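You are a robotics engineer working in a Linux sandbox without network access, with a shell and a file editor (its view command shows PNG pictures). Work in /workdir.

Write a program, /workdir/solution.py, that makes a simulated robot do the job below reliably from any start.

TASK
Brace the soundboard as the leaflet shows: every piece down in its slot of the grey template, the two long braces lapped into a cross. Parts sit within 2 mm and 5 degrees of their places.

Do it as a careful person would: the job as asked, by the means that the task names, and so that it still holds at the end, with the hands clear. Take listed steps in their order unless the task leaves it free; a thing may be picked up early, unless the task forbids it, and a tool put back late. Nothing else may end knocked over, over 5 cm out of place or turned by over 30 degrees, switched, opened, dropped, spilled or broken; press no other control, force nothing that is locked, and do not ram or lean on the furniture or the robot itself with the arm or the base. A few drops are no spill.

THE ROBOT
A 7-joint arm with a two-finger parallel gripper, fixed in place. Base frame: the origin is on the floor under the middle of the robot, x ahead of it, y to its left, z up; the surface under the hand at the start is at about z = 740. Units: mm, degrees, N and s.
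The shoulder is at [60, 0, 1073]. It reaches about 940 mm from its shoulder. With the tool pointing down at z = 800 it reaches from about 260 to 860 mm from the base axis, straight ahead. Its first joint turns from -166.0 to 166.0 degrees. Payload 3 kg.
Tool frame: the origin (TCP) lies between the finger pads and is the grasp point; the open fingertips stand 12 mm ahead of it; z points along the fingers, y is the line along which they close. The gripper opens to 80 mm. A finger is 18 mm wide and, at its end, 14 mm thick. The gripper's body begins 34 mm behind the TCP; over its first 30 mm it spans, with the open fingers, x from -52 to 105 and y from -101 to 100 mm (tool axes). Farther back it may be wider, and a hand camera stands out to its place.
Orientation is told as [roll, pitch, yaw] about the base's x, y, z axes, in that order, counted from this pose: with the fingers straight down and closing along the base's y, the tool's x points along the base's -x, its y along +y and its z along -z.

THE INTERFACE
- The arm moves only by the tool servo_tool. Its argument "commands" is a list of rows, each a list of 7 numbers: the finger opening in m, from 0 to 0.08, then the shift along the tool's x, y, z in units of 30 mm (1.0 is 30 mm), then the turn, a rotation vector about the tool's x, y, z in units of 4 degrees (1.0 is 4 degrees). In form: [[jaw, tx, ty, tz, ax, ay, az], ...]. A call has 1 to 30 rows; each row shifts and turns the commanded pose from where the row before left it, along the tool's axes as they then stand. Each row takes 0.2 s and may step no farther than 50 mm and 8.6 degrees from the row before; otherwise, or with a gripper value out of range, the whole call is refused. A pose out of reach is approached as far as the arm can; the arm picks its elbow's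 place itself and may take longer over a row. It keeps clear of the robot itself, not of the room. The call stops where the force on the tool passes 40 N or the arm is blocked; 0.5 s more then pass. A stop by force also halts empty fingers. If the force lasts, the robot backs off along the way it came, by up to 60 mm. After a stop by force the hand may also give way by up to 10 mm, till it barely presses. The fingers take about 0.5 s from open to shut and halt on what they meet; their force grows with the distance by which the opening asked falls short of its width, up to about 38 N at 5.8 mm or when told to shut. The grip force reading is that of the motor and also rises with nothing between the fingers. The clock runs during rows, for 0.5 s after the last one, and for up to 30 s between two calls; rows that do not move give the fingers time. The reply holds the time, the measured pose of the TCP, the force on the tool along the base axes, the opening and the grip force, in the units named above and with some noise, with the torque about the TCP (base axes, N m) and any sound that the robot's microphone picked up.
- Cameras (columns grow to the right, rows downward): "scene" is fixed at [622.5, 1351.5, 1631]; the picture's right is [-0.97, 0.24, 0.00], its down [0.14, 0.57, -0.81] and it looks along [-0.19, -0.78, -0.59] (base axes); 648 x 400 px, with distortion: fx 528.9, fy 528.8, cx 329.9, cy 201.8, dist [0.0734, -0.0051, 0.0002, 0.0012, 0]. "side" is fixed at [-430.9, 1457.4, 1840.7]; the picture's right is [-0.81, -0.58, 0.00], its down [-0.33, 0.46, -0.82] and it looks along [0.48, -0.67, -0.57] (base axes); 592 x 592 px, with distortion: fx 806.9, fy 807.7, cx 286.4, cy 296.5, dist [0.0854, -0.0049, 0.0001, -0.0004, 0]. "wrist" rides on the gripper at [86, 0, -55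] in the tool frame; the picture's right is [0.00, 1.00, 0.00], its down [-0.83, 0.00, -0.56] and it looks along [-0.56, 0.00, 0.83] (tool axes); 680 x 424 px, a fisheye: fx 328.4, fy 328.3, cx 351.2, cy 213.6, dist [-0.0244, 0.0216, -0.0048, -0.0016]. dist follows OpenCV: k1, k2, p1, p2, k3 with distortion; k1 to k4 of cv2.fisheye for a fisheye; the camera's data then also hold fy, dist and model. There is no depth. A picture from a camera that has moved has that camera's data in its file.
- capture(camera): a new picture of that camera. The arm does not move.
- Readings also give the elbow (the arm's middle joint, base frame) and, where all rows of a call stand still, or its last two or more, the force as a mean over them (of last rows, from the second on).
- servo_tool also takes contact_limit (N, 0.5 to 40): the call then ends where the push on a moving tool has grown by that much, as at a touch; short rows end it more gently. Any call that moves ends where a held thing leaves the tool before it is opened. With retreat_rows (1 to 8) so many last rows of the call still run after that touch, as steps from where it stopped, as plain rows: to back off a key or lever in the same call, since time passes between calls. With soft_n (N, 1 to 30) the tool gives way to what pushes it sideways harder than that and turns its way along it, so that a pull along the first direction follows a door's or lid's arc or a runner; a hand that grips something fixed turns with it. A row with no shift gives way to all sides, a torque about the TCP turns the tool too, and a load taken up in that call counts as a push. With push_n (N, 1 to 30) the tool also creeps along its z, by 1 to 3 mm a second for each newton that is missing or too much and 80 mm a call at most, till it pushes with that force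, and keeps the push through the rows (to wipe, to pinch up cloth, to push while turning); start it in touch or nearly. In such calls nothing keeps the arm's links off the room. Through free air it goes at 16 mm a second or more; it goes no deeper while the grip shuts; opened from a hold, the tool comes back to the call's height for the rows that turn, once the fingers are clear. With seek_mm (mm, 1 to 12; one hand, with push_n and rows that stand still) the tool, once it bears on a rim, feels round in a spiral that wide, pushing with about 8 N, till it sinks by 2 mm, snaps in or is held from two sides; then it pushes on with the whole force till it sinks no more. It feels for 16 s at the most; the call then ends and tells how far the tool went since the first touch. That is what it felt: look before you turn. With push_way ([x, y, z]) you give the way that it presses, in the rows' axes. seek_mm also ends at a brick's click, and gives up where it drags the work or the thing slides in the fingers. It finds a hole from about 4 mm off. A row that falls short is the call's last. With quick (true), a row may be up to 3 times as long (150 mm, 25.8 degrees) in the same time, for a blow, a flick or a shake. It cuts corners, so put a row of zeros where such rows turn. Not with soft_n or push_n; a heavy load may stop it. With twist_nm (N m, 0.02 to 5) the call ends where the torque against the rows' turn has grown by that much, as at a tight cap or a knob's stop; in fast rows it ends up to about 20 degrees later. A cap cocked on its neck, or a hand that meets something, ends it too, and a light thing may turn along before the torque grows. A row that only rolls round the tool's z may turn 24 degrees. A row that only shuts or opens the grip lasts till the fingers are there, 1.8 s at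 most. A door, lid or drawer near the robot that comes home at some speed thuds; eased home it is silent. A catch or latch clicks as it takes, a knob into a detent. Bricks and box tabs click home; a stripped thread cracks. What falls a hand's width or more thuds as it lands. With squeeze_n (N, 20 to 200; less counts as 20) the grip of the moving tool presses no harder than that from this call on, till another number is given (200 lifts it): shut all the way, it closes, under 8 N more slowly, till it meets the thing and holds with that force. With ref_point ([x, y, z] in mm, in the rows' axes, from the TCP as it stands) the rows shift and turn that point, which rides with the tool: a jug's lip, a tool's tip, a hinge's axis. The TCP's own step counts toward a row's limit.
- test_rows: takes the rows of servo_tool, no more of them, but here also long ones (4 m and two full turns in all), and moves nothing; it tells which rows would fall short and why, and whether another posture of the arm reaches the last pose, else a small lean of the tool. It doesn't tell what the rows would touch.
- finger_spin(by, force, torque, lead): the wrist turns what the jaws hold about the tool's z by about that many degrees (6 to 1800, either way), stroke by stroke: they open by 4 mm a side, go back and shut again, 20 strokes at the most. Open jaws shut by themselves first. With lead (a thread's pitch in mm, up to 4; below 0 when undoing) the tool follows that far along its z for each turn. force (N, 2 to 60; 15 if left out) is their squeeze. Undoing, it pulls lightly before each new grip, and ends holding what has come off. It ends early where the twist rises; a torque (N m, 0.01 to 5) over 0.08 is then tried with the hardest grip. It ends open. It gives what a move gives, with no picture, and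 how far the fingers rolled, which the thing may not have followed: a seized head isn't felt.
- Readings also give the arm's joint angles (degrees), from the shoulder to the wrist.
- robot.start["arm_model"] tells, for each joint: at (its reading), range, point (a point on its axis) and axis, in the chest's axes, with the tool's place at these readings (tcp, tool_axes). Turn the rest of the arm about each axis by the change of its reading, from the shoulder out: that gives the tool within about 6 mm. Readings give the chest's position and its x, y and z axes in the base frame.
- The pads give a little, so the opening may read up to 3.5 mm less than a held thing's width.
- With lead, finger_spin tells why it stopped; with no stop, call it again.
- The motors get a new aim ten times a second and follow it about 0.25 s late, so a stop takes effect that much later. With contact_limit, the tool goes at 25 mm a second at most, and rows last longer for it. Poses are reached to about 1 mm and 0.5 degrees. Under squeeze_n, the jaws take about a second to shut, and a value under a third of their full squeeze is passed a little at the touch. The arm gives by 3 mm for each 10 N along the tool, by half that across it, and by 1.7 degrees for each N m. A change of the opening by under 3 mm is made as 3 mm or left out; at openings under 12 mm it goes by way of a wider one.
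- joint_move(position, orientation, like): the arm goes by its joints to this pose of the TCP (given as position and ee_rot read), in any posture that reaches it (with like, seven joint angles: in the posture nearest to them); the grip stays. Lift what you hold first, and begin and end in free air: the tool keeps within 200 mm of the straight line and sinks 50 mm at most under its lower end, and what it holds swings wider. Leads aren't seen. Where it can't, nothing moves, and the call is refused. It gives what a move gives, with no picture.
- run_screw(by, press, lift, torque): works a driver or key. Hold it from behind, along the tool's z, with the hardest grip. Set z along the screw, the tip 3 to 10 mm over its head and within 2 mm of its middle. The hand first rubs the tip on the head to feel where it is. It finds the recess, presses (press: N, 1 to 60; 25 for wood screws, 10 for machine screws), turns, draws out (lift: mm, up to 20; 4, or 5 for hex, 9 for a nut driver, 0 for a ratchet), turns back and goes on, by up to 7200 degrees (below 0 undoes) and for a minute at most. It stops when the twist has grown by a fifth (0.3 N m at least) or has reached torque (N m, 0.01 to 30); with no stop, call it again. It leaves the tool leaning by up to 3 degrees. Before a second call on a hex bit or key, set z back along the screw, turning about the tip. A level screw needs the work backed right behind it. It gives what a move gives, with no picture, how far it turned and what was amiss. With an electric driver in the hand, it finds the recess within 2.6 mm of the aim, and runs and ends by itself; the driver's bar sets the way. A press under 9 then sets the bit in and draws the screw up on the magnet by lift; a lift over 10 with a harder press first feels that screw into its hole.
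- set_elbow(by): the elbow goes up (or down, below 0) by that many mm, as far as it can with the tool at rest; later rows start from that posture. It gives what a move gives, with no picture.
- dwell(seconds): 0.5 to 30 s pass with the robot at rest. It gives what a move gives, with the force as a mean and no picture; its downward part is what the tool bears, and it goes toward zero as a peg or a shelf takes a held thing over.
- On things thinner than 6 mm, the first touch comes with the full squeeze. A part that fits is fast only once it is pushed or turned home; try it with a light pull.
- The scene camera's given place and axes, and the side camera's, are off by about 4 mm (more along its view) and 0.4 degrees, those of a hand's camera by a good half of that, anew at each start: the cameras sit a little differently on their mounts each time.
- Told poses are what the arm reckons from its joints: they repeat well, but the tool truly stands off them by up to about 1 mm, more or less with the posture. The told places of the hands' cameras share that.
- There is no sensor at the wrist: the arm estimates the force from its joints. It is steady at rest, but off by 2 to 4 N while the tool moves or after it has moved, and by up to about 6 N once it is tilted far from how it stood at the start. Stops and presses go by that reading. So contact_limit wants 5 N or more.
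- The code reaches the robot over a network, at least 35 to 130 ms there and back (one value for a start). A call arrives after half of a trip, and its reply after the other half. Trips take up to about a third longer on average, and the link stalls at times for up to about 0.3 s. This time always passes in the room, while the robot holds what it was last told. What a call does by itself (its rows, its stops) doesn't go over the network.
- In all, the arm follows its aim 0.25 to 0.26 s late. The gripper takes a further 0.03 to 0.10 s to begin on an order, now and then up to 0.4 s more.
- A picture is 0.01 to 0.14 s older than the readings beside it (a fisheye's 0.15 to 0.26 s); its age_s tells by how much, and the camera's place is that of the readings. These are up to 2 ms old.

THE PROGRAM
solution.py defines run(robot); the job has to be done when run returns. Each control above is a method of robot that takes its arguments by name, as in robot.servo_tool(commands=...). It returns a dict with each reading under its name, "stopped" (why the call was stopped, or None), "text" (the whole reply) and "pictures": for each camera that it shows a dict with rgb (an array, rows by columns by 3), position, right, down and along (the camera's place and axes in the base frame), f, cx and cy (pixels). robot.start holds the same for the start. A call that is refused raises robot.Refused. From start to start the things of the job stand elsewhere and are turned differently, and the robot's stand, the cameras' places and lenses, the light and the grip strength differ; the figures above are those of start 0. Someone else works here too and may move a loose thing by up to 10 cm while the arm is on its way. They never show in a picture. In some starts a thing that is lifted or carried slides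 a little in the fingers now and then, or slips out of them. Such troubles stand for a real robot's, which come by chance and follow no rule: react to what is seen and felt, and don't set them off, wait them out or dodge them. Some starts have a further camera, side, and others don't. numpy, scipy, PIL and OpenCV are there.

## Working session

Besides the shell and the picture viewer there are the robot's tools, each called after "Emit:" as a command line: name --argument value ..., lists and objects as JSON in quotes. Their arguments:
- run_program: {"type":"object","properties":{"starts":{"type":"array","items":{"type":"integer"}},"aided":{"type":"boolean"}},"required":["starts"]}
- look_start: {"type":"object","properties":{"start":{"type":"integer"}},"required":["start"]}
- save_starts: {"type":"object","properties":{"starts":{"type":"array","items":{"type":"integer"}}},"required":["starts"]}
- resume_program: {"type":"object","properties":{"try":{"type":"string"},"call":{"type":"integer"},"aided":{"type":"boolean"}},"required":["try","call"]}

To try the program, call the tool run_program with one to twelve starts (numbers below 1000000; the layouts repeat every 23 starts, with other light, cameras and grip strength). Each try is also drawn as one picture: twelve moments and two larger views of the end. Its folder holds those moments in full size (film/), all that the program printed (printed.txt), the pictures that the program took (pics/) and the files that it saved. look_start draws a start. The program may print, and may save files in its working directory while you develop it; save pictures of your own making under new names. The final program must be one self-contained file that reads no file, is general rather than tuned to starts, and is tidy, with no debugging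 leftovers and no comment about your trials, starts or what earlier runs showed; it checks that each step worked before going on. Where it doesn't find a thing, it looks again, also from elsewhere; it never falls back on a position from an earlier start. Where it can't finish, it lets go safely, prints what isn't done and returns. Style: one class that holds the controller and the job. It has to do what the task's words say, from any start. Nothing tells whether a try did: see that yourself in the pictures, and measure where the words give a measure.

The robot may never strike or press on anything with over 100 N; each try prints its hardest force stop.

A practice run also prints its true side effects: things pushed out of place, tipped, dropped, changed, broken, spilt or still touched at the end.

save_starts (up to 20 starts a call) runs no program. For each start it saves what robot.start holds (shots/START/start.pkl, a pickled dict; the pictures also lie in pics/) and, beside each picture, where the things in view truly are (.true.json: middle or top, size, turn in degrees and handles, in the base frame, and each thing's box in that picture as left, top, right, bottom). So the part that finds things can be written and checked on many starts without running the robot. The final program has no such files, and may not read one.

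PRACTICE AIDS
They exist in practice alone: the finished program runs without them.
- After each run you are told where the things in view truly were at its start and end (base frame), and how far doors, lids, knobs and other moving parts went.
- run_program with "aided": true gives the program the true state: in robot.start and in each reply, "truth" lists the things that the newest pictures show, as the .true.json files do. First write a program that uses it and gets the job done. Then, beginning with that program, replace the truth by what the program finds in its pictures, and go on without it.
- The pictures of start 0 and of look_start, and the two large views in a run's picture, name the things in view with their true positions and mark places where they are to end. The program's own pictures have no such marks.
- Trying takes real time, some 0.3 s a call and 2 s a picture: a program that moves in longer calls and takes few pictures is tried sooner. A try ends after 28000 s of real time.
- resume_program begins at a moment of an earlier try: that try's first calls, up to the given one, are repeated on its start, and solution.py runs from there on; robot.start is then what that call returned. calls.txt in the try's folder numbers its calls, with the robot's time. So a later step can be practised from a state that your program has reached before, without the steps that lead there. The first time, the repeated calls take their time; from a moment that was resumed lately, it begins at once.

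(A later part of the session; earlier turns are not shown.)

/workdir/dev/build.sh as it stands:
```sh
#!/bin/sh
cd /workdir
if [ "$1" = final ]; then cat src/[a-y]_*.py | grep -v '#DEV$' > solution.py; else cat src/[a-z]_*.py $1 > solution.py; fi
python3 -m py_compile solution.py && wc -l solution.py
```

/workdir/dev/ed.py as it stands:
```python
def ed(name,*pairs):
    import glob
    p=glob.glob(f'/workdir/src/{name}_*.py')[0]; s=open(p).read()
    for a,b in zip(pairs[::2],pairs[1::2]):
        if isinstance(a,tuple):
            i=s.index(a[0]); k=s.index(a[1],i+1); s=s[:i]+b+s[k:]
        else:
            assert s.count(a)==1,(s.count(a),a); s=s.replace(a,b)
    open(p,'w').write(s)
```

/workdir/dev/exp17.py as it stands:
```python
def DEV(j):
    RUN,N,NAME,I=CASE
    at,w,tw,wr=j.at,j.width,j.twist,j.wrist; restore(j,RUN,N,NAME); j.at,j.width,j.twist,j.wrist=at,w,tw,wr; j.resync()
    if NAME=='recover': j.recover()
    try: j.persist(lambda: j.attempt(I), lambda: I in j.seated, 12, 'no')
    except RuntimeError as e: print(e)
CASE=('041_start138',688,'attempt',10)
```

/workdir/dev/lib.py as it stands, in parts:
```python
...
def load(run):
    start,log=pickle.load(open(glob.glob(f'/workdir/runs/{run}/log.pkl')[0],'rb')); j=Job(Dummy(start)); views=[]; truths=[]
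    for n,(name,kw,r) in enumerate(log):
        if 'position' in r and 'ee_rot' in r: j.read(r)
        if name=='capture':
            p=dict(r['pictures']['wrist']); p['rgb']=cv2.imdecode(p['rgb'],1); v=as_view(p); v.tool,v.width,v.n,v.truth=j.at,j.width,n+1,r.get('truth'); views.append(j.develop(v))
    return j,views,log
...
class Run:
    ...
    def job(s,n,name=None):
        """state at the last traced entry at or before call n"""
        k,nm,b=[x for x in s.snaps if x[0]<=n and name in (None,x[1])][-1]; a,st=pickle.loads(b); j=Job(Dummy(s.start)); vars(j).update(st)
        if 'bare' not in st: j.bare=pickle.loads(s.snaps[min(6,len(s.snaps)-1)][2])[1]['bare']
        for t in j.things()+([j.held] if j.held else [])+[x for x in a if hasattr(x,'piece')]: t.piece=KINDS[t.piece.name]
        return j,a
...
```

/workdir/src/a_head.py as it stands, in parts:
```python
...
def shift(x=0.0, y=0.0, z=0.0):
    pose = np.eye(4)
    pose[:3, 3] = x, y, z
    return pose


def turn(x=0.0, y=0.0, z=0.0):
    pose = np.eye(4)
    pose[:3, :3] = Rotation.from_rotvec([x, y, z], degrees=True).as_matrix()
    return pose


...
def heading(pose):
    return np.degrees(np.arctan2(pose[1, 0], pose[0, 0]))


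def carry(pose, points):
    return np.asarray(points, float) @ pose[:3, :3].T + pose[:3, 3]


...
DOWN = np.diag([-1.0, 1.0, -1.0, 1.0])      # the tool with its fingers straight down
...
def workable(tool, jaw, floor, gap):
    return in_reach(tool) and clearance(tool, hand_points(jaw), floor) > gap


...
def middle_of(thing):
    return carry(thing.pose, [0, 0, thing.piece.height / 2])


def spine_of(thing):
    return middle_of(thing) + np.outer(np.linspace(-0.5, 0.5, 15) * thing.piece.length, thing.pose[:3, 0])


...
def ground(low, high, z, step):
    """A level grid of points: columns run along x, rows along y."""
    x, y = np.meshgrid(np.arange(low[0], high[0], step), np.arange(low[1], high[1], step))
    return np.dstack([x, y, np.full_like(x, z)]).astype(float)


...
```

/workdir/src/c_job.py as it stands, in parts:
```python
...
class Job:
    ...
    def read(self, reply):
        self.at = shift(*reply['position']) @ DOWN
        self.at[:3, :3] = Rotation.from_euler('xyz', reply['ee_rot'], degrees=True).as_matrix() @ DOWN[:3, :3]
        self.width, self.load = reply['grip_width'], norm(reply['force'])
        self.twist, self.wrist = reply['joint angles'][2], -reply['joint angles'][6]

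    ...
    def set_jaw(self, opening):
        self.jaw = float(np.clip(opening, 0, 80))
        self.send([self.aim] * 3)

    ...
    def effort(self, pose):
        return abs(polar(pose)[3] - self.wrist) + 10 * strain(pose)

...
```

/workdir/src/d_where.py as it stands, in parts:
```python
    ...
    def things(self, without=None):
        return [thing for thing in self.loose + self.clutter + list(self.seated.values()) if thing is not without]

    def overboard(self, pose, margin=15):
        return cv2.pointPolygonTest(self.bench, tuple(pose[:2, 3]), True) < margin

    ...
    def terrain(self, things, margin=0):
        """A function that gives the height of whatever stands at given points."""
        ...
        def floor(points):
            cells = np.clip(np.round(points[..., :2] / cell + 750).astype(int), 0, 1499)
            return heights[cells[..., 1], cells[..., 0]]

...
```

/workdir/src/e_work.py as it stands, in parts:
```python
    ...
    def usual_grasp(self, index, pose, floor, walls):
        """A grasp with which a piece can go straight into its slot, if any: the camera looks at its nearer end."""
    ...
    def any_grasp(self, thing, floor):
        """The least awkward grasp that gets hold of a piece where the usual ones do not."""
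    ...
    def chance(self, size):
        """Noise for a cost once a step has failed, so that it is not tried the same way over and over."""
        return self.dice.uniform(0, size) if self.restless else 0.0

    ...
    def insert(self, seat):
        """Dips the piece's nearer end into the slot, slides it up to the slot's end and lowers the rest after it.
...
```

```bash
cd /workdir; dev/build.sh final; awk '$1>=35 && $1<=100' runs/051_start1029/trace.txt | grep -v "find_pieces\|trim" | cut -c1-150 | head -40; python3 dev/sum.py 051_start1032 | cut -c1-900; grep -n "slipped" runs/051_start1032/trace.txt | head -12
```

```text
1721 solution.py
35 feel_template -> 760.3
35    leaflet 0.47 [582.25 497.13] -54.0
35    missing []
35 get_bearings -> None
37    side bridge plate(776.5 81.3 751.7 -135.3)0.96 [-0. -0.  1.]
37 inspect bridge plate(776.5 81.3 751.7 -135.3)0.96 -> .
39    along [-0.03 -0.12 -0.14] 0.02 0.79 dz 0.29
43    width 28.8 30.0 axis 1 [  5.31 703.52 764.9   39.59  -0.     0.1 ]
44 pick bridge plate(776.4 81.5 751.4 -135.3)0.96 . . . -> None
47 attempt TROUBLE the bridge plate slipped (test)
58    missing []
58 recover -> None
60    side bridge plate(434.2 356.3 760.0 -135.1)1.02 [-0.  0.  1.]
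62    side bridge plate(434.4 356.5 760.1 -135.1)0.91 [-0.  0.  1.]
62 inspect bridge plate(434.4 356.5 760.1 -135.1)0.91 -> .
65    along [-0.49  0.41  0.07] -0.11 0.79 dz -0.11
69    width 28.8 30.0 axis 1 [ 43.46 493.74 773.6    1.24   0.     0.2 ]
70 pick bridge plate(435.1 356.6 760.3 -135.2)0.91 . . . -> None
72    in hand [-0.06 -0.14  0.37] [ 0.01 -0.04  0.01] 0.49
72 aim_at_slot 0 (367.1 347.3 755.3 -135.0) -> None
77 lay_down (86.6 589.3 740.3 -134.9) -> None
79    side bridge plate(86.6 589.5 740.3 -134.8)0.98 [-0.  0.  1.]
79 inspect bridge plate(86.6 589.5 740.3 -134.8)0.98 -> .
81    along [-0.39  0.43  0.11] 0.14 0.69 dz 0.11
89    width 28.8 30.0 axis 1 [ 88.84 573.22 753.9  -43.64   0.     0.  ]
90 pick bridge plate(87.2 589.5 740.3 -134.7)0.98 . . . -> None
91    stop: stopped in row 15: the held thing left the tool; the commanded pose is now the measured on z=789.2 w=0.0 [1.7, -1.1, 0.0]
91 attempt TROUBLE the bridge plate slipped out of the fingers
051_start1032 taps 14 picks 37 : 49!bridge plate*; 128!X1*; 176!X2*; 212 suT; 260!long tone bar*; 274 suF; 300 suT; 310!long tone bar slipped; 371!short tone bar*; 430!F*; 444 miss ['F']; 447 gone:F(449; 447 CHECK5; 465 gone:F(449; 465 CHECK5; 499!F*; 509 miss ['F']; 512 gone:F(449; 512 CHECK6; 516 suF; 530 gone:F(449; 530 CHECK6; 562 suT; 573!F*; 583 miss ['F']; 585 gone:F(345; 585 CHECK7; 607 gone:F(345; 607 CHECK7; 639!F*; 649 miss ['F']; 654 gone:F(305; 654 CHECK8; 701!F*; 712 miss ['F']; 715 gone:F(519; 715 CHECK9; 760 miss ['F']; 768 miss ['F']; 778 miss ['F']; 789 miss ['F']; 801 miss ['F']; 812 miss ['F']; 824 miss ['F']; 833 miss ['F']; 841 miss ['F']; 850 miss ['F']; 859 miss ['F']; 867 miss ['F']; 887 miss ['F']; 897 miss ['F']; 906 miss ['F']; 916 miss ['F']; 926 miss ['F']; 937 miss ['F']; 949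 miss ['F']; 958 miss ['F']; 966 miss ['F']; 975 miss ['F']; 984 miss ['F']; 992 mi
16:49 attempt TROUBLE the bridge plate slipped (test)
58:128 attempt TROUBLE the top-notched cross brace slipped (test)
88:176 attempt TROUBLE the bottom-notched cross brace slipped (test)
132:260 attempt TROUBLE the long tone bar slipped (test)
161:310 attempt TROUBLE the long tone bar slipped out of the fingers
198:371 attempt TROUBLE the short tone bar slipped (test)
236:430 attempt TROUBLE the finger brace slipped (test)
281:499 attempt TROUBLE the finger brace slipped (test)
334:573 attempt TROUBLE the finger brace slipped (test)
382:639 attempt TROUBLE the finger brace slipped (test)
425:701 attempt TROUBLE the finger brace slipped (test)
1318:4795 attempt TROUBLE the neck graft slipped (test)
```

View /workdir/runs/051_start1029/film.png

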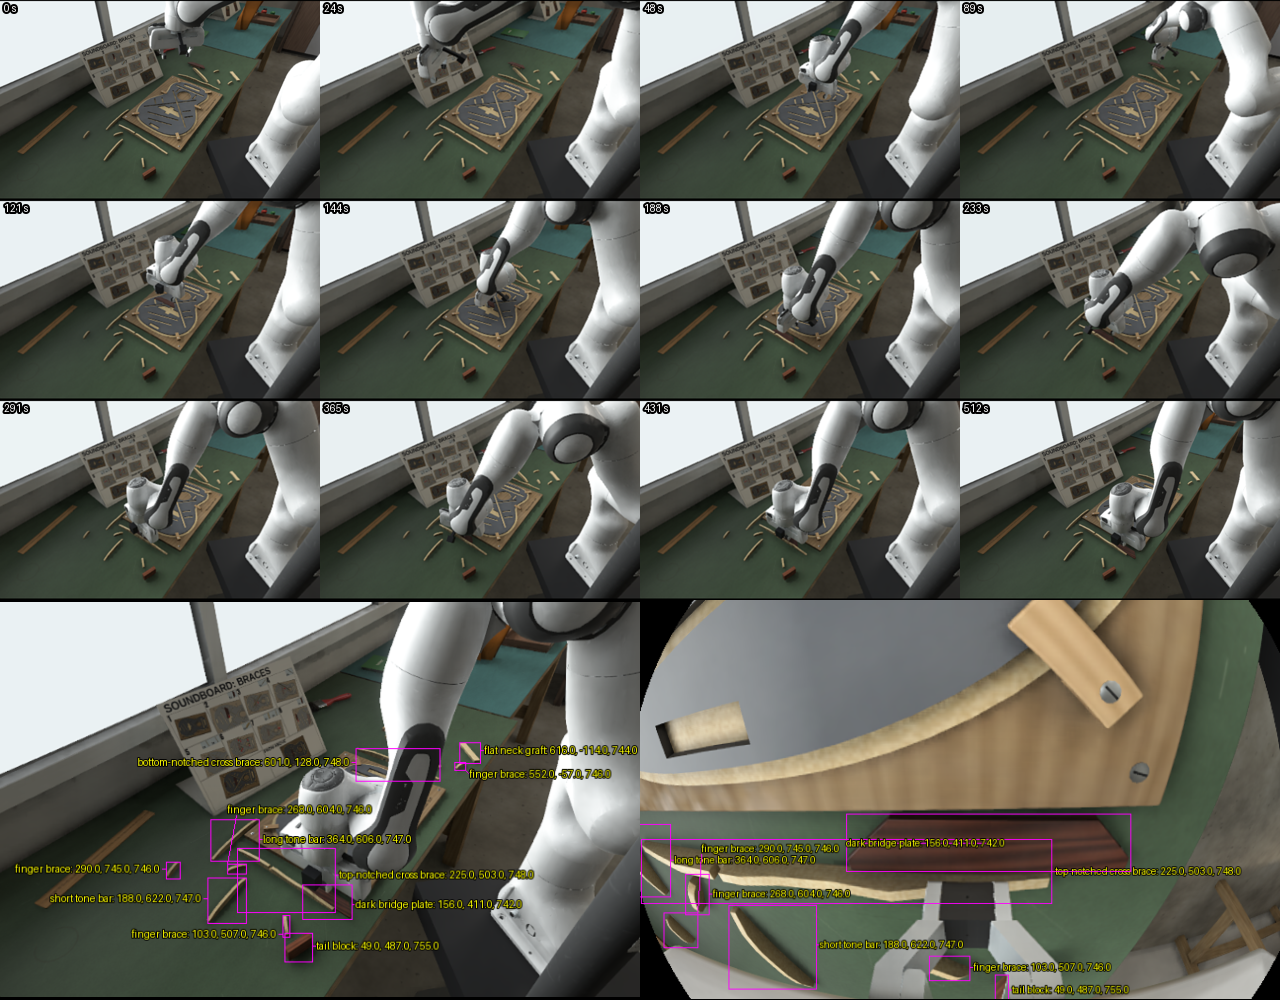

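```bash
cd /workdir; awk '$1>=92' runs/051_start1029/trace.txt | grep -v "find_pieces\|trim\|any_grasp.*None\| side \|recover" | cut -c1-130 | head -42; awk '$1>=425 && $1<=444' runs/051_start1032/trace.txt | cut -c1-130 | head; grep " pick finger" runs/051_start1032/trace.txt | head -1
```

```text
102    missing []
104 inspect bridge plate(242.9 487.0 740.5 -137.0)0.89 -> .
104 drag_clear bridge plate(242.9 487.0 740.5 -137.0)0.89 . . -> False
104 attempt TROUBLE the bridge plate lies where the hand cannot take it
108 inspect bridge plate(243.0 487.4 740.4 -136.8)0.90 -> .
110    along [ 0.29 -0.06  0.01] 0.01 0.72 dz 0.14
113    stop: stopped in row 11: the force on the tool changed by as much as was asked; the commanded po z=756.5 w=0.0 [0.5, 0.3, 0
113    drag -0.0 [-25.98 -15.     0.  ] 2.16 [0.5, 0.3, 0.8]
114    dragged [ 7.8 29.   2.1] [1.0, -0.9, -1.7]
115 drag_clear bridge plate(250.8 516.4 740.4 -136.8)0.90 . . -> True
120 inspect bridge plate(250.8 516.4 740.4 -136.8)0.90 -> None
128    missing []
131 inspect bridge plate(244.2 492.5 740.5 -137.0)0.85 -> .
133    along [-0.68 -0.83  0.17] -0.18 0.72 dz 0.41
136    drag 0.0 [30.  0.  0.] 2.18 [1.9, -0.8, 4.6]
137    dragged [-20.6 -19.7   0. ] [2.8, 1.1, 6.8]
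138 drag_clear bridge plate(223.6 472.8 740.5 -137.0)0.85 . . -> True
140 inspect bridge plate(222.6 471.9 740.7 -137.0)0.89 -> .
142    along [ 0.14 -0.96  0.09] 0.38 0.62 dz 0.48
145    drag 0.0 [30.  0.  0.] 2.06 [1.0, -1.6, 5.1]
146    dragged [-21.8 -19.1  -0.1] [2.0, 1.9, 4.5]
147 drag_clear bridge plate(200.8 452.8 740.7 -137.0)0.89 . . -> True
151 inspect bridge plate(200.2 452.9 740.3 -136.9)0.87 -> .
153    along [-0.14  0.02 -0.01] -0.09 0.94 dz 0.04
156    drag -0.0 [-30.   0.   0.] 2.39 [0.0, -2.3, 7.3]
157    dragged [22.1 21.  -0.1] [0.0, -2.5, 3.8]
158 drag_clear bridge plate(222.3 473.9 740.3 -136.9)0.87 . . -> True
160 inspect bridge plate(222.2 473.4 740.4 -136.7)0.81 -> .
162    along [-0.08  0.05  0.31] -0.13 0.79 dz 0.44
166    drag -0.0 [-30.   0.   0.] 2.07 [0.1, -2.6, 6.5]
167    dragged [21.9 20.8  0. ] [0.0, -1.3, 4.7]
168 drag_clear bridge plate(244.1 494.2 740.4 -136.7)0.81 . . -> True
170 inspect bridge plate(245.3 493.3 740.5 -136.9)0.91 -> .
172    along [ 0.87 -1.17  0.36] -1.16 0.49 dz 0.6
175    drag 0.0 [30.  0.  0.] 2.02 [1.0, -0.9, 3.0]
176    dragged [-21.7 -19.3  -0.1] [3.0, 0.8, 4.4]
177 drag_clear bridge plate(223.6 474.0 740.5 -136.9)0.91 . . -> True
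179 inspect bridge plate(222.5 473.7 740.6 -136.7)0.82 -> .
181    along [-0.13 -0.6   0.1 ] 0.1 0.68 dz 0.41
184    drag 0.0 [-30.   0.   0.] 2.08 [0.2, -1.9, 2.8]
185    dragged [21.  20.4  0. ] [-0.9, -1.6, 5.5]
186 drag_clear bridge plate(243.5 494.1 740.6 -136.7)0.82 . . -> True
425    trim 0 [-0.02  0.35 -0.47] [-0.2  0.  -0.1]
426    trim 0 [-0.05 -0.1  -0.27] [-0.2  0.  -0.1]
427    width 5.8 7.0 axis 1 [ 62.19 285.03 758.9   -3.29   0.2    0.  ]
428 pick finger brace(192.9 252.1 740.0 58.8)0.86 . . . -> None
430 attempt TROUBLE the finger brace slipped (test)
444 find_pieces . . 240 -> None
444    missing ['finger brace']
444 recover -> None
428 pick finger brace(192.9 252.1 740.0 58.8)0.86 . . . -> None
```

```bash
cd /workdir; cp -r src dev/src_051; cat > /tmp/e.py <<'EOF'
import sys; sys.path.insert(0,'/workdir/dev')
from ed import ed
ed('c',
'''        self.restless, self.dice = False''','''        self.vain = 0                   # how often in a row the whole bench was searched for a piece in vain
        self.restless, self.dice = False''')
ed('e',
'''            if suitable:
                return min(''','''            if suitable:
                self.vain = 0
                return min(''',
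'''        raise RuntimeError(f'no {piece.name} was found')''','''        self.vain += 1
        raise RuntimeError(f'no {piece.name} was found')''',
'''            if done():
                return
            self.restless''','''            if done() or self.vain > 3:
                break
            self.restless''',
('''    def drag_clear(self, thing, views, floor):''','''        tool = self.sight(thing, tool, views, floor)
        self.set_jaw(0)'''),
'''    def ways_out(self, thing, roll, floor):
        """The shifts that bring a hemmed-in piece to more room, or a leaning one away from its hollow, best first."""
        piece, frame = thing.piece, shift(*middle_of(thing)) @ turn(z=heading(thing.pose))
        half, topples = np.array([piece.length / 2 + 22, 30]), thing.pose[2, 2] > 0.7 and piece.height > piece.width
        room, spine = carry(frame, ground(-half, half + 1, 0, 3).reshape(-1, 3)), spine_of(thing)
        options = []
        for angle, far in itertools.product(range(0, 360, 30), (30, 72)):
            way, sideways = (frame @ turn(z=angle))[:3, 0], np.sin(np.radians(angle))
            cost = np.mean([floor(room + way * far * share) > room[:, 2] - 2 for share in (0.3, 0.6, 1, 2, 3)])
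            cost += 0.2 * sum((floor(spine + way * step) > spine[:, 2]).any() for step in range(6, far + 1, 6))
            cost += 0.1 * (np.ptp(floor(spine + way * far)) > 3) + 0.15 * topples * abs(sideways)
            cost += (0.03 + abs(roll) / 20) * (far > 30) - np.clip(roll / 20, -1, 1) ** 3 * sideways
            options.append((cost + self.overboard(shift(*way * far) @ frame, 15 + far / 2) + self.chance(0.1), way * far))
        return [way for _, way in sorted(options, key=lambda option: option[0])]

    def drag_clear(self, thing, views, floor):
        """Presses a piece level with the shut fingers and draws it to where it can be taken. Tells whether it could."""
        piece, (across, up) = thing.piece, thing.pose[2, 1:3]
        tipped = abs(across) * piece.height > abs(up) * piece.width
        roll = np.degrees(np.arctan(-up / across if tipped else across / up))
        centre = shift(z=piece.height / 2)
        levelled = SimpleNamespace(piece=piece, pose=thing.pose @ centre @ turn(-roll) @ inv(centre))
        tools = [(hold.cost + abs(pitch) / 4 + abs(edge) / 3,
                  hold.frame @ turn(z=yaw) @ turn(y=pitch) @ shift(edge, 0, 12) @ DOWN)
                 for hold in holds_on(levelled) for yaw in range(0, 360, 15)
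                 for pitch, edge in ((0, 0), (0, 6), (20, -9), (-20, 9))]
        tools.sort(key=lambda option: option[0] + self.effort(option[1]) / 50 + self.chance(3))
        tools = [tool for _, tool in tools if workable(tool, 0, floor, -1)]
        for way, gap, tool in itertools.product(self.ways_out(thing, roll, floor)[:3], (1.5, -1), tools):
            shares = np.linspace(0, 1, int(norm(way) / 9) + 1)
            if all(workable(shift(*way * share) @ tool, 0, floor, gap) for share in shares):
                break
        else:
            return False
''',
'''carry(inv(frame), frame[:3, 3] + way)''','''way''')
EOF
python3 /tmp/e.py; awk 'length>120' src/[a-e]*.py | grep -v '#DEV'; cat > /tmp/t.py <<'EOF'
exec(open('/workdir/dev/lib.py').read())
import time
R=Run('051_start1029')
for n in (104,131,160):
  for seed in (0,1):
    j,a=R.job(n,'drag_clear'); j.dice=np.random.default_rng(seed); j.restless=True
    th=min(j.loose,key=lambda t:norm(t.pose-a[0].pose)); out=[]
    class Stop(Exception): pass
    def sight(thing,tool,views,floor):
        raise Stop(sys._getframe(1).f_locals['way'])
    j.sight=sight; t=time.time()
    for k in range(10):
        others=j.things(th); roomy,tight,walls=j.terrain(others,2.4),j.terrain(others,1),j.terrain([])
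        if j.usual_grasp(0,th.pose,tight,walls): out.append('usual'); break
        g=j.any_grasp(th,tight)
        if g and not g.shallow: out.append('any'); break
        try: j.drag_clear(th,[],tight); out.append('F')
        except Stop as e: th.pose=shift(*e.args[0])@th.pose; out.append(tuple(th.pose[:2,3].round().astype(int).tolist()))
    print(n,seed,out,'%.0fs'%(time.time()-t))
EOF
timeout 500 python3 /tmp/t.py
```

```text
            options.append((cost + self.overboard(shift(*way * far) @ frame, 15 + far / 2) + self.chance(0.1), way * far))
104 0 [(252, 516), (230, 495), 'any'] 8s
104 1 [(252, 516), (304, 565), (252, 516), (230, 495), 'any'] 13s
131 0 [(191, 443), (139, 394), (117, 374), 'usual'] 8s
131 1 [(222, 472), (170, 423), (117, 374), 'usual'] 7s
160 0 [(170, 424), (117, 375), 'usual'] 5s
160 1 [(200, 453), (148, 403), (126, 383), 'any'] 8s
```

```bash
cd /workdir; sed -i 's/ @ frame, 15 + far \/ 2) + self.chance/ @ frame) + self.chance/' src/e_work.py; awk 'length>120' src/[a-e]*.py | grep -v '#DEV'; sed -i "s/^CASE=.*/CASE=('051_start1029',102,'attempt',0)/" dev/exp17.py; dev/build.sh dev/exp17.py; sed -n 100,104p runs/051_start1029/calls.txt
```

```text
1803 solution.py
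100 204.0 s capture
101 208.0 s servo_tool
102 208.0 s capture
103 213.1 s servo_tool
104 213.2 s capture
```

Emit:
resume_program --try "051_start1029" --call 102 --aided true

```text
start 1029: the program ran to its end; ended at 518 s after 144 calls; force stops 0; side effects: none; picture: runs/052_start1029/film.png
truly, at the start (base frame, mm): top-notched cross brace middle [226.0, 502.0, 748.0], turned 45.0 degrees; bottom-notched cross brace middle [601.0, 128.0, 748.0], turned 45.0 degrees; thick cross bar middle [669.0, 92.0, 748.0], turned 13.0 degrees; long tone bar middle [364.0, 606.0, 747.0], turned -42.0 degrees; short tone bar middle [188.0, 622.0, 747.0], turned -38.0 degrees; finger brace middle [268.0, 604.0, 746.0], turned -78.0 degrees; finger brace middle [290.0, 745.0, 746.0], turned -28.0 degrees; finger brace middle [103.0, 507.0, 746.0], turned -178.0 degrees; finger brace middle [552.0, -57.0, 746.0], turned -60.0 degrees; finger brace middle [686.0, -22.0, 746.0], turned -75.0 degrees; finger brace middle [574.0, 5.0, 746.0], turned 179.0 degrees; flat neck graft middle [616.0, -114.0, 744.0], turned -178.0 degrees; tail block middle [49.0, 487.0, 755.0], turned -63.0 degrees; dark bridge plate middle [776.0, 81.0, 753.0], turned -45.0 degrees
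truly, at the end (base frame, mm): top-notched cross brace middle [212.0, 528.0, 748.0], turned 44.0 degrees; bottom-notched cross brace middle [601.0, 128.0, 748.0], turned 45.0 degrees; thick cross bar middle [669.0, 92.0, 748.0], turned 13.0 degrees; long tone bar middle [364.0, 606.0, 747.0], turned -42.0 degrees; short tone bar middle [188.0, 622.0, 747.0], turned -38.0 degrees; finger brace middle [264.0, 610.0, 746.0], turned -81.0 degrees; finger brace middle [290.0, 745.0, 746.0], turned -28.0 degrees; finger brace middle [103.0, 507.0, 746.0], turned -178.0 degrees; finger brace middle [552.0, -57.0, 746.0], turned -60.0 degrees; finger brace middle [686.0, -22.0, 746.0], turned -75.0 degrees; finger brace middle [574.0, 5.0, 746.0], turned 179.0 degrees; flat neck graft middle [616.0, -114.0, 744.0], turned -178.0 degrees; tail block middle [49.0, 487.0, 755.0], turned -63.0 degrees; dark bridge plate middle [367.0, 347.0, 757.0], turned -45.0 degrees; bracing leaflet middle [657.0, 548.0, 873.0], turned -54.0 degrees
calls 144 cpu 22 seated 1
```

```bash
cd /workdir; grep "drag\|TROUBLE\| pick\|None$\|check\|insert\|lay_down" runs/052_start1029/trace.txt | grep -v "any_grasp\|find_pieces\|recover" | cut -c1-130 | head -50
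```

```text
7    drag -0.0 [ 8.62 28.73  0.  ] 2.08 [1.8, -1.1, 3.0]
8    dragged [ 9.6 27.4  0.1] [-1.3, -2.6, 4.8]
9 drag_clear bridge plate(252.6 514.5 740.5 -136.7)0.86 . . -> True
20    drag 0.0 [-52.67 -49.09   0.  ] 2.22 [-0.5, -1.6, 5.2]
22    dragged [-52.2 -48.9   0.1] [2.6, 0.7, 3.7]
23 drag_clear bridge plate(200.0 465.8 741.1 -137.0)0.66 . . -> True
32 attempt TROUBLE the arm fell short of a pose
42 attempt TROUBLE the arm fell short of a pose
51 attempt TROUBLE the arm fell short of a pose
60 attempt TROUBLE the arm fell short of a pose
69 attempt TROUBLE the arm fell short of a pose
80 attempt TROUBLE the fingers met something on the way to the bridge plate
89 attempt TROUBLE the arm fell short of a pose
98 attempt TROUBLE the arm fell short of a pose
109 pick bridge plate(200.1 464.8 740.5 -136.8)0.91 . . . -> None
114 lay_down (80.1 585.0 740.3 -151.8) -> None
123 pick bridge plate(79.8 585.0 740.5 -151.8)0.95 . . . -> None
136 insert (366.7 347.3 755.6 -135.1) -> True
144 check 0 True -> True
```

```bash
cd /workdir; awk '$1>=23 && $1<=42' runs/052_start1029/trace.txt | cut -c1-170 | head -24; awk '$1>=103 && $1<=109' runs/052_start1029/trace.txt | cut -c1-170; python3 - <<'EOF'
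import pickle,numpy as np
np.set_printoptions(suppress=True,linewidth=200,precision=1)
L=pickle.load(open('/workdir/runs/052_start1029/log.pkl','rb'))[1]
for i in list(range(27,34))+[40,41,50]:
    n,k,r=L[i]
    if 'joint angles' in r: print(i+1,n,len(k.get('commands',[])),r['position'],r['ee_rot'],r['joint angles'],r['force'],r['stopped'])
EOF
```

```text
23 drag_clear bridge plate(200.0 465.8 741.1 -137.0)0.66 . . -> True
25    side bridge plate(202.7 462.2 736.3 -139.4)0.50 [ 0.07 -0.19  0.98]
27    side bridge plate(199.4 465.1 740.9 -136.8)0.59 [0. 0. 1.]
27 inspect bridge plate(199.4 465.1 740.9 -136.8)0.59 -> .
27 any_grasp bridge plate(199.4 465.1 740.9 -136.8)0.59 . -> None
27 any_grasp bridge plate(199.4 465.1 740.9 -136.8)0.59 . -> .
29    along [-0.12  0.79 -0.15] 0.08 0.88 dz 0.44
31    short [-0.88  1.5   6.26  0.45  0.55  0.33] [ 74.29 473.49 766.3  149.31  -0.7   -0.1 ] 398.65
32    short [-0.58  1.2   6.26  0.45  0.55  0.23] [ 74.25 473.28 766.3  149.25  -0.7   -0.1 ] 398.65
32 attempt TROUBLE the arm fell short of a pose
34 recover -> None
37    side bridge plate(199.6 464.5 740.4 -137.0)0.91 [-0. -0.  1.]
37 inspect bridge plate(199.6 464.5 740.4 -137.0)0.91 -> .
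37 any_grasp bridge plate(199.6 464.5 740.4 -137.0)0.91 . -> None
37 any_grasp bridge plate(199.6 464.5 740.4 -137.0)0.91 . -> .
39    along [-0.2  -0.27 -0.06] 0.23 0.67 dz 0.07
41    short [-0.34  0.97  4.1   0.42 -0.01 -0.05] [ 76.14 449.18 765.2  -32.95   0.3    4.7 ] 388.68
42    short [-0.44  0.57  4.    0.57  0.12  0.03] [ 76.14 448.77 765.1  -32.86   0.5    4.7 ] 388.68
42 attempt TROUBLE the arm fell short of a pose
104    along [-0.64  0.3   0.39] 0.34 0.97 dz 0.52
106    trim 0 [-0.23 -0.16 -0.38] [0.1  0.3  0.08]
107    trim 0 [-0.87 -0.35  0.22] [ 0.    0.3  -0.02]
108    width 28.8 30.0 axis 1 [ 75.13 459.29 753.4  148.07  -0.     0.3 ]
109 pick bridge plate(200.1 464.8 740.5 -136.8)0.91 . . . -> None
28 servo_tool 24 [188.1, 455.4, 792.2] [-0.1, 0.1, -137.1] [33.8, 26.5, 34.6, 139.1, -39.5, 23.4, -120.4] [1.4, 0.3, 0.6] None
30 servo_tool 3 [188.1, 455.4, 792.2] [-0.1, 0.1, -137.1] [33.8, 26.5, 34.6, 139.1, -39.5, 23.4, -120.4] [1.4, 0.4, 0.7] None
31 servo_tool 7 [188.2, 455.8, 766.3] [-0.7, -0.1, -136.4] [36.7, 30.7, 30.5, 137.4, -44.0, 20.9, -118.0] [-1.0, -3.1, 17.4] None
32 servo_tool 6 [188.5, 455.5, 766.3] [-0.7, -0.1, -136.5] [36.6, 30.7, 30.6, 137.4, -44.1, 20.9, -118.0] [-0.7, -3.4, 16.7] None
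33 servo_tool 3 [188.4, 455.4, 766.8] [-0.8, -0.1, -136.4] [36.3, 30.6, 30.8, 137.6, -44.0, 20.8, -118.1] [1.0, -1.7, 0.9] None
34 servo_tool 7 [188.4, 455.1, 790.1] [0.1, -0.2, -136.7] [33.4, 27.0, 34.9, 138.8, -39.9, 23.9, -120.6] [1.8, -1.2, -0.5] None
41 servo_tool 7 [167.6, 436.1, 765.2] [0.3, 4.7, 43.2] [76.6, 23.6, -0.1, 142.2, 9.2, 18.3, 24.5] [-1.2, -2.3, 10.9] None
42 servo_tool 6 [167.5, 435.7, 765.1] [0.5, 4.7, 43.3] [76.4, 23.5, 0.2, 142.4, 9.4, 18.0, 24.3] [-0.5, -2.8, 7.8] None
51 servo_tool 6 [166.5, 434.9, 764.4] [-0.5, 0.3, -136.9] [46.5, 26.5, 22.5, 142.8, -38.9, 15.2, -118.4] [0.9, -2.2, 11.1] None
```

```bash
cd /workdir && ls src dev | head -80 && wc -l src/*.py && grep -n "def " src/e_work.py src/d_where.py src/c_job.py
```

```text
dev:
base.py
build.sh
cal_009_start0.pkl
cal_009_start14.pkl
cal_009_start19.pkl
cal_009_start2.pkl
cal_009_start5.pkl
cal_009_start8.pkl
col.py
col2.py
crop.py
ed.py
exp1.py
exp10.py
exp11.py
exp12.py
exp13.py
exp14.py
exp15.py
exp16.py
exp17.py
exp18.py
exp2.py
exp3.py
exp4.py
exp5.py
exp6.py
exp7.py
exp8.py
exp9.py
final_049.py
geo.pkl
geo.py
layouts.pkl
layouts.py
layouts2.pkl
layouts2.py
leaf.py
lib.py
mech.py
mem.py
outline.py
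pics.py
prof.py
q.py
replay.py
s18.py
show.py
src_046
src_051
sum.py
sweep.py
t1.py
t10.py
t11.py
t12.py
t13.py
t14.py
t15.py
t16.py
t17.py
t18.py
t19.py
t2.py
t20.py
t21.py
t22.py
t23.py
t24.py
t25.py
t26.py
t27.py
t28.py
t29.py
t3.py
t30.py
t31.py
t32.py
t33.py
  447 src/a_head.py
  249 src/b_fit.py
  284 src/c_job.py
  228 src/d_where.py
  536 src/e_work.py
   52 src/z_dev.py
 1796 total
src/e_work.py:4:    def forget(self, thing):
src/e_work.py:7:    def open_view(self, view, thing=None, slots=True):
src/e_work.py:16:    def search(self, place):
src/e_work.py:27:    def choose(self, index):
src/e_work.py:45:    def inspect(self, thing, felt=False):
src/e_work.py:76:    def tell_apart(self, thing, view):
src/e_work.py:89:    def seat_for(self, index, grip, walls):
src/e_work.py:95:    def usual_grasp(self, index, pose, floor, walls):
src/e_work.py:106:    def any_grasp(self, thing, floor):
src/e_work.py:132:    def chance(self, size):
src/e_work.py:136:    def parking_place(self, index):
src/e_work.py:155:    def hover_pose(self, seat):
src/e_work.py:171:    def sight(self, thing, tool, views, floor):
src/e_work.py:186:    def pick(self, thing, grasp, views, floor):
src/e_work.py:204:    def let_go(self):
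src/e_work.py:211:    def lay_down(self, pose):
src/e_work.py:220:    def roll_over(self, thing, views, floor):
src/e_work.py:231:        def lower_edge(inward):
src/e_work.py:236:        def stations(pose, way):
src/e_work.py:267:    def ways_out(self, thing, roll, floor):
src/e_work.py:282:    def drag_clear(self, thing, views, floor):
src/e_work.py:315:    def aim_at_slot(self, index, seat):
src/e_work.py:341:    def insert(self, seat):
src/e_work.py:356:        def tool(x, y, z, tilted):
src/e_work.py:378:    def rub_home(self, thing):
src/e_work.py:399:    def confirm(self, index, thing, felt=False):
src/e_work.py:417:    def check(self, index, felt=False):
src/e_work.py:424:    def recover(self):
src/e_work.py:441:    def attempt(self, index):
src/e_work.py:477:    def persist(self, step, done, tries, trouble):
src/e_work.py:494:    def seat_pieces(self):
src/e_work.py:499:    def review(self):
src/e_work.py:507:    def withdraw(self):
src/e_work.py:521:    def run(self):
src/e_work.py:535:def run(robot):
src/d_where.py:3:    def slot(self, index):
src/d_where.py:7:    def empty_slots(self):
src/d_where.py:10:    def slot_at(self, thing):
src/d_where.py:20:    def things(self, without=None):
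src/d_where.py:23:    def overboard(self, pose, margin=15):
src/d_where.py:26:    def is_bare(self, points):
src/d_where.py:29:    def terrain(self, things, margin=0):
src/d_where.py:51:        def floor(points):
src/d_where.py:57:    def rims(self, view):
src/d_where.py:59:        def band(*rings):
src/d_where.py:67:    def known_shapes(self, view, things, slots):
src/d_where.py:69:        def seen(pose, polygon):
src/d_where.py:80:    def find_leaflet(self, views):
src/d_where.py:102:    def find_bench(self, views):
src/d_where.py:112:    def find_strays(self):
src/d_where.py:120:    def floors(self, thing=None):
src/d_where.py:124:    def identify(self, streak, wanted, views, floors, evidence=None):
src/d_where.py:142:    def weigh(self, piece, laid, tilted, views, close):
src/d_where.py:158:    def fit_in_slot(self, index, views):
src/d_where.py:173:    def look_alike(self, piece):
src/d_where.py:178:    def is_missing(self, piece):
src/d_where.py:181:    def missing(self):
src/d_where.py:187:    def overlaps(self, thing):
src/d_where.py:193:    def find_pieces(self, views, middle, reach):
src/d_where.py:213:            def evidence(points):
src/d_where.py:221:    def admit(self, thing):
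src/c_job.py:8:    def __init__(self, robot):
src/c_job.py:25:    def read(self, reply):
src/c_job.py:31:    def resync(self):
src/c_job.py:34:    def learn(self):
src/c_job.py:51:    def send(self, poses, **options):
src/c_job.py:70:    def move(self, poses, **options):
src/c_job.py:81:    def trim(self, goal, point, slack):
src/c_job.py:91:    def set_jaw(self, opening):
src/c_job.py:95:    def raise_elbow(self):
src/c_job.py:102:    def unwind(self):
src/c_job.py:113:    def body(self):
src/c_job.py:117:    def travel(self, goal):
src/c_job.py:135:    def effort(self, pose):
src/c_job.py:138:    def vantage(self, point, yaws, height, past=0):
src/c_job.py:153:    def look(self, pose=None):
src/c_job.py:160:    def develop(self, view):
src/c_job.py:190:    def learn_colours(self, view):
src/c_job.py:199:    def fit_board(self, views, spread, reaches):
src/c_job.py:205:            def errors(x):
src/c_job.py:215:    def find_board(self):
src/c_job.py:236:    def survey(self, offset=0.0):
src/c_job.py:241:    def feel_template(self):
src/c_job.py:259:    def get_bearings(self):
```

```bash
cd /workdir && sed -n 1,75p src/e_work.py && echo ... && sed -n 168,315p src/e_work.py
```

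```text
    # ------------------------------------------------------------ finding one piece

    def forget(self, thing):
        self.loose = [other for other in self.loose if other is not thing]

    def open_view(self, view, thing=None, slots=True):
        """The view without all that is known, but for this thing and the slot that it lies in."""
        index = self.slot_at(thing) if thing else None
        slots = [i for i in range(len(STEPS)) if i != index and slots and (thing is None or thing.piece.tone == 'pale')]
        shapes = self.known_shapes(view, self.things(thing), slots)
        view.seams = index is None and not self.held
        view.floor = 0.0 if index is None else self.slot(index)[2, 3] + min(SLOT_DEPTH, thing.piece.height - 1)
        return masked(view, shapes + (self.rims(view) if index is None or thing.piece.tone == 'pale' else []))

    def search(self, place):
        """Looks from several sides at the surroundings of a place for whatever pieces are missing."""
        self.jaw = 80.0
        point = np.r_[place[:2], self.table]
        bearing, height = polar(shift(*point) @ DOWN)[0], 130 - self.chance(30)
        wrists = np.array([-90, 0, 90, 180] if self.wrist < 45 else [180, 90, 0, -90]) - 15 + self.chance(25)
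        poses = [self.vantage(point, [bearing + wrist], height) for wrist in wrists]
        views = [self.look(pose) for pose in poses if pose is not None]
        if views:
            self.find_pieces(views, point, 240)

    def choose(self, index):
        """The loose piece for a step: one that was dropped on the board, else the nearest that stands upright."""
        piece, slot = STEPS[index][0], self.slot(index)
        for offset in (None, 0, 12):
            if offset is not None:
                self.loose = []
                self.find_pieces(self.survey(offset), self.board[:3, 3], 720)
                for place in self.drops[::-1]:
                    if self.is_missing(piece):
                        self.search(place)
            suitable = [thing for thing in self.loose if thing.piece is piece]
            if suitable:
                self.vain = 0
                return min(suitable, key=lambda thing: norm((thing.pose - slot)[:2, 3]) + self.chance(300)
                           + 2000 * (middle_of(thing)[2] < self.table + 12))
        self.vain += 1
        raise RuntimeError(f'no {piece.name} was found')

    def inspect(self, thing, felt=False):
        """Looks at a loose piece from its side to learn how it lies. Gives the views if it is there.

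        Unless it lies plainly on the mat, or in the slot that it was felt to go into, it gets a second look.
        """
        piece, middle, index = thing.piece, middle_of(thing), self.slot_at(thing)
        streak = middle[:2], thing.pose[:2, 0] / norm(thing.pose[:2, 0]), piece.length
        self.jaw, yaw, views, found = 80.0, heading(thing.pose), [], SimpleNamespace(score=0.0)
        for aside in (90, 120):
            pose = self.vantage(middle, [yaw + aside, yaw - aside], 42 + piece.length / 9, 32 if index is None else 0)
            if pose is None:
                break
            yaw = heading(pose @ DOWN)
            views.append(self.open_view(self.look(pose), thing))
            found = SimpleNamespace(score=0.0) if index is None else self.fit_in_slot(index, views)
            note('   in slot', brief(found)) if found.score else 0  #DEV
            if found.score > 0.68 and (felt or len(views) > 1):
                break
            found = max(found, self.identify(streak, [piece], views, self.floors(thing)), key=lambda fit: fit.score)
            note('   side', brief(found) if found.score else 0, found.score and found.pose[2, :3])  #DEV
            plain = found.score > 0.8 and found.level and found.level < self.board[2, 3] + BASE_TOP
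            if plain or found.score < 0.15:
                break
        if found.score < 0.55:
            self.forget(thing)
            return None
        vars(thing).update(vars(found))
        if index is None and self.look_alike(piece) is not piece:
            self.tell_apart(thing, views[0])
        return views

...

    # ------------------------------------------------------------ handling

    def sight(self, thing, tool, views, floor):
        """Takes a last look at a piece from behind this tool pose, and gives the pose as it has to be then."""
        piece, grip = thing.piece, inv(tool) @ thing.pose
        self.jaw = 80.0
        back = next((z for z in (38, 50, 65) if clearance(tool @ shift(z=-z), hand_points(80), floor) > 5), 80)
        view = self.open_view(self.look(tool @ shift(z=-back)), thing)
        spread = [3, 3, 0.3, 0.03, 0.03, 2] if thing.level else [3, 3, 3, 3, 3, 2]
        pose = fit_piece(piece, thing.pose, [view] + views, spread)
        pose = fit_piece(piece, pose, [view], [0.5, 1, 0.05, 0.02, 0.02, 0.5], (4, 2, 2))
        note('   along', (inv(thing.pose) @ pose)[:3, 3], heading(inv(thing.pose) @ pose), agreement(piece, pose, [view]), 'dz', thing.level and pose[2, 3] - thing.level)  #DEV
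        if agreement(piece, pose, [view]) < 0.5 - self.chance(0.3):
            raise RuntimeError(f'the {piece.name} does not lie as it seemed to')
        thing.pose = at_height(pose, 0.3 * pose[2, 3] + 0.7 * thing.level) if thing.level else pose
        return thing.pose @ inv(grip)

    def pick(self, thing, grasp, views, floor):
        piece, tool = thing.piece, self.sight(thing, grasp.tool, views, floor)
        self.set_jaw(grasp.opening)
        above = tool @ shift(z=-piece.height - 3)
        self.move(line(self.aim, above, 12))
        self.trim(above, np.zeros(3), (1.2, 0.7, 2))
        if self.send(line(self.aim, self.aim @ inv(above) @ tool, 3), contact_limit=10):
            raise RuntimeError(f'the fingers met something on the way to the {piece.name}')
        self.trim(tool, np.zeros(3), (1.5, 1.0, 0.3 if piece.height < 10 else 0.6))
        self.set_jaw(0)
        grip, width = squeezed(piece, inv(self.at) @ thing.pose, grasp.axis)
        note('   width', self.width, width, 'axis', grasp.axis, polar(self.at))  #DEV
        if abs(self.width - width + 1) > 2.5:
            raise RuntimeError(f'the fingers did not close on the {piece.name}')
        self.forget(thing)
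        self.held, self.grip = thing, grip
        self.move(line(self.aim, shift(z=14) @ self.aim, 6))

    def let_go(self):
        """Takes the load off the fingers, opens them a little and draws them away."""
        piece, self.held = self.held.piece, None
        self.send(line(self.aim, at_height(self.aim, self.at[2, 3] + 0.7), 2))
        self.set_jaw(max(self.width + 6, 12.5))
        self.move(line(self.aim, self.aim @ shift(z=-piece.height - 12), 6))

    def lay_down(self, pose):
        """Lowers the held piece onto this place until it bears."""
        thing, tool = self.held, pose @ inv(self.grip)
        self.travel(shift(z=16) @ tool)
        self.send(line(self.aim, shift(z=-1.5) @ tool, 2) + [shift(z=-1.5) @ tool])
        thing.pose = at_height(pose, self.table + nearest_rest(thing.piece, pose)[2, 3])
        self.let_go()
        self.loose.append(thing)

    def roll_over(self, thing, views, floor):
        """Rolls a piece from its back onto its side, or from there onto its underside. Tells whether there was room.

        One leaning fingertip presses on an upper edge, draws it over the edge below and sinks: the piece swings round.
        """
        piece, up = thing.piece, np.round(thing.pose[2, :3])
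        size, depth = (piece.height, piece.width) if up[2] else (piece.width, piece.height)
        jaw, scatter = size + depth + 6, self.chance(0.1) - self.chance(0.1)
        if up @ thing.pose[2, :3] < 0.99 or norm(up) > 1:
            return False

        def lower_edge(inward):
            frame = np.eye(4)
            frame[:3, :3] = np.c_[np.cross(inward, up), inward, up]
            return shift(z=piece.height / 2) @ frame @ shift(0, -depth / 2, -size / 2)

        def stations(pose, way):
            inset = (0.28 + way.lean / 75 + scatter) * min(size, depth)
            top = size + inset * np.tan(np.radians(way.lean))
            path = [(inset, top + 2.5, way.lean), (inset, top - 1.7, way.lean), (-0.4 * size, size - 1.7, way.lean),
                    (-0.5 * size, 0.8 * inset, 0)]
            return [pose @ way.edge @ shift(way.x, y, z) @ turn(roll) @ shift(0, jaw / 2, 12) @ turn(z=way.flip) @ DOWN
                    for y, z, roll in path]

        places = np.arange(0, piece.length / 2 - 15, 15)
        ways = [SimpleNamespace(edge=lower_edge(inward), x=x, flip=flip, lean=lean)
                for inward in ([(0, 1, 0), (0, -1, 0)] if up[2] else [(0, 0, 1)])
                for x in np.r_[places, -places[1:]] for flip in (0, 180) for lean in (14, 0)]
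        ways = [way for way in ways if all(workable(tool, jaw, floor, 0.5) for tool in stations(thing.pose, way))]
        if not ways:
            return False
        way = min(ways, key=lambda way: self.effort(stations(thing.pose, way)[0]) + 5 * abs(way.x) - 40 * way.lean
                  + self.chance(300))
        self.sight(thing, shift(z=size) @ stations(thing.pose, way)[-1], views, floor)
        self.set_jaw(jaw)
        jaw, edge = self.width, thing.pose @ way.edge
        start = stations(thing.pose, way)[0]
        self.move(line(self.aim, shift(z=12) @ start, 8) + line(shift(z=12) @ start, start, 6))
        self.trim(start, np.array([0, 0, 12]), (2, 0.4, 0.4))
        stages = stations(shift(*(self.aim - start)[:3, 3]) @ thing.pose, way)
        self.send(path_through(stages, piece.width / 2))
        note('   rolled', way.lean, carry(inv(edge) @ self.at, (0, 0, 12)) - [0, jaw / 2, 0], REC.log[-1][2]['force'])  #DEV
        away = shift(*edge[:3, 1] * -2) @ self.aim
        self.move(line(self.aim, away, 1) + line(away, shift(z=max(size, depth) + 12) @ away, 6))
        thing.pose = edge @ shift(y=0.6 * size) @ turn(90) @ inv(way.edge)
        return True

    def ways_out(self, thing, roll, floor):
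        """The shifts that bring a hemmed-in piece to more room, or a leaning one away from its hollow, best first."""
        piece, frame = thing.piece, shift(*middle_of(thing)) @ turn(z=heading(thing.pose))
        half, topples = np.array([piece.length / 2 + 22, 30]), thing.pose[2, 2] > 0.7 and piece.height > piece.width
        room, spine = carry(frame, ground(-half, half + 1, 0, 3).reshape(-1, 3)), spine_of(thing)
        options = []
        for angle, far in itertools.product(range(0, 360, 30), (30, 72)):
            way, sideways = (frame @ turn(z=angle))[:3, 0], np.sin(np.radians(angle))
            cost = np.mean([floor(room + way * far * share) > room[:, 2] - 2 for share in (0.3, 0.6, 1, 2, 3)])
            cost += 0.2 * sum((floor(spine + way * step) > spine[:, 2]).any() for step in range(6, far + 1, 6))
            cost += 0.1 * (np.ptp(floor(spine + way * far)) > 3) + 0.15 * topples * abs(sideways)
            cost += (0.03 + abs(roll) / 20) * (far > 30) - np.clip(roll / 20, -1, 1) ** 3 * sideways
            options.append((cost + self.overboard(shift(*way * far) @ frame) + self.chance(0.1), way * far))
        return [way for _, way in sorted(options, key=lambda option: option[0])]

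    def drag_clear(self, thing, views, floor):
        """Presses a piece level with the shut fingers and draws it to where it can be taken. Tells whether it could."""
        piece, (across, up) = thing.piece, thing.pose[2, 1:3]
        tipped = abs(across) * piece.height > abs(up) * piece.width
        roll = np.degrees(np.arctan(-up / across if tipped else across / up))
        centre = shift(z=piece.height / 2)
        levelled = SimpleNamespace(piece=piece, pose=thing.pose @ centre @ turn(-roll) @ inv(centre))
        tools = [(hold.cost + abs(pitch) / 4 + abs(edge) / 3,
                  hold.frame @ turn(z=yaw) @ turn(y=pitch) @ shift(edge, 0, 12) @ DOWN)
                 for hold in holds_on(levelled) for yaw in range(0, 360, 15)
                 for pitch, edge in ((0, 0), (0, 6), (20, -9), (-20, 9))]
        tools.sort(key=lambda option: option[0] + self.effort(option[1]) / 50 + self.chance(3))
        tools = [tool for _, tool in tools if workable(tool, 0, floor, -1)]
        for way, gap, tool in itertools.product(self.ways_out(thing, roll, floor)[:3], (1.5, -1), tools):
            shares = np.linspace(0, 1, int(norm(way) / 9) + 1)
            if all(workable(shift(*way * share) @ tool, 0, floor, gap) for share in shares):
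                break
        else:
            return False
        tool = self.sight(thing, tool, views, floor)
        self.set_jaw(0)
        above = tool @ shift(z=-12)
        self.move(line(self.aim, above, 10))
        self.trim(above, np.zeros(3), (1, 1, 0.4))
        self.send(line(self.aim, self.aim @ shift(z=12), 1.5), contact_limit=12)
        note('   drag', roll, way, self.at[2, 3] - tool[2, 3], REC.log[-1][2]['force'])  #DEV
        start = self.at
        self.send(line(self.aim, shift(*way) @ self.aim, 1.5), contact_limit=17)
        note('   dragged', (self.at - start)[:3, 3], REC.log[-1][2]['force'])  #DEV
        thing.pose = shift(*(self.at - start)[:2, 3]) @ levelled.pose
        self.move(line(self.aim, self.aim @ shift(z=-25), 6))
        return True

    def aim_at_slot(self, index, seat):
```

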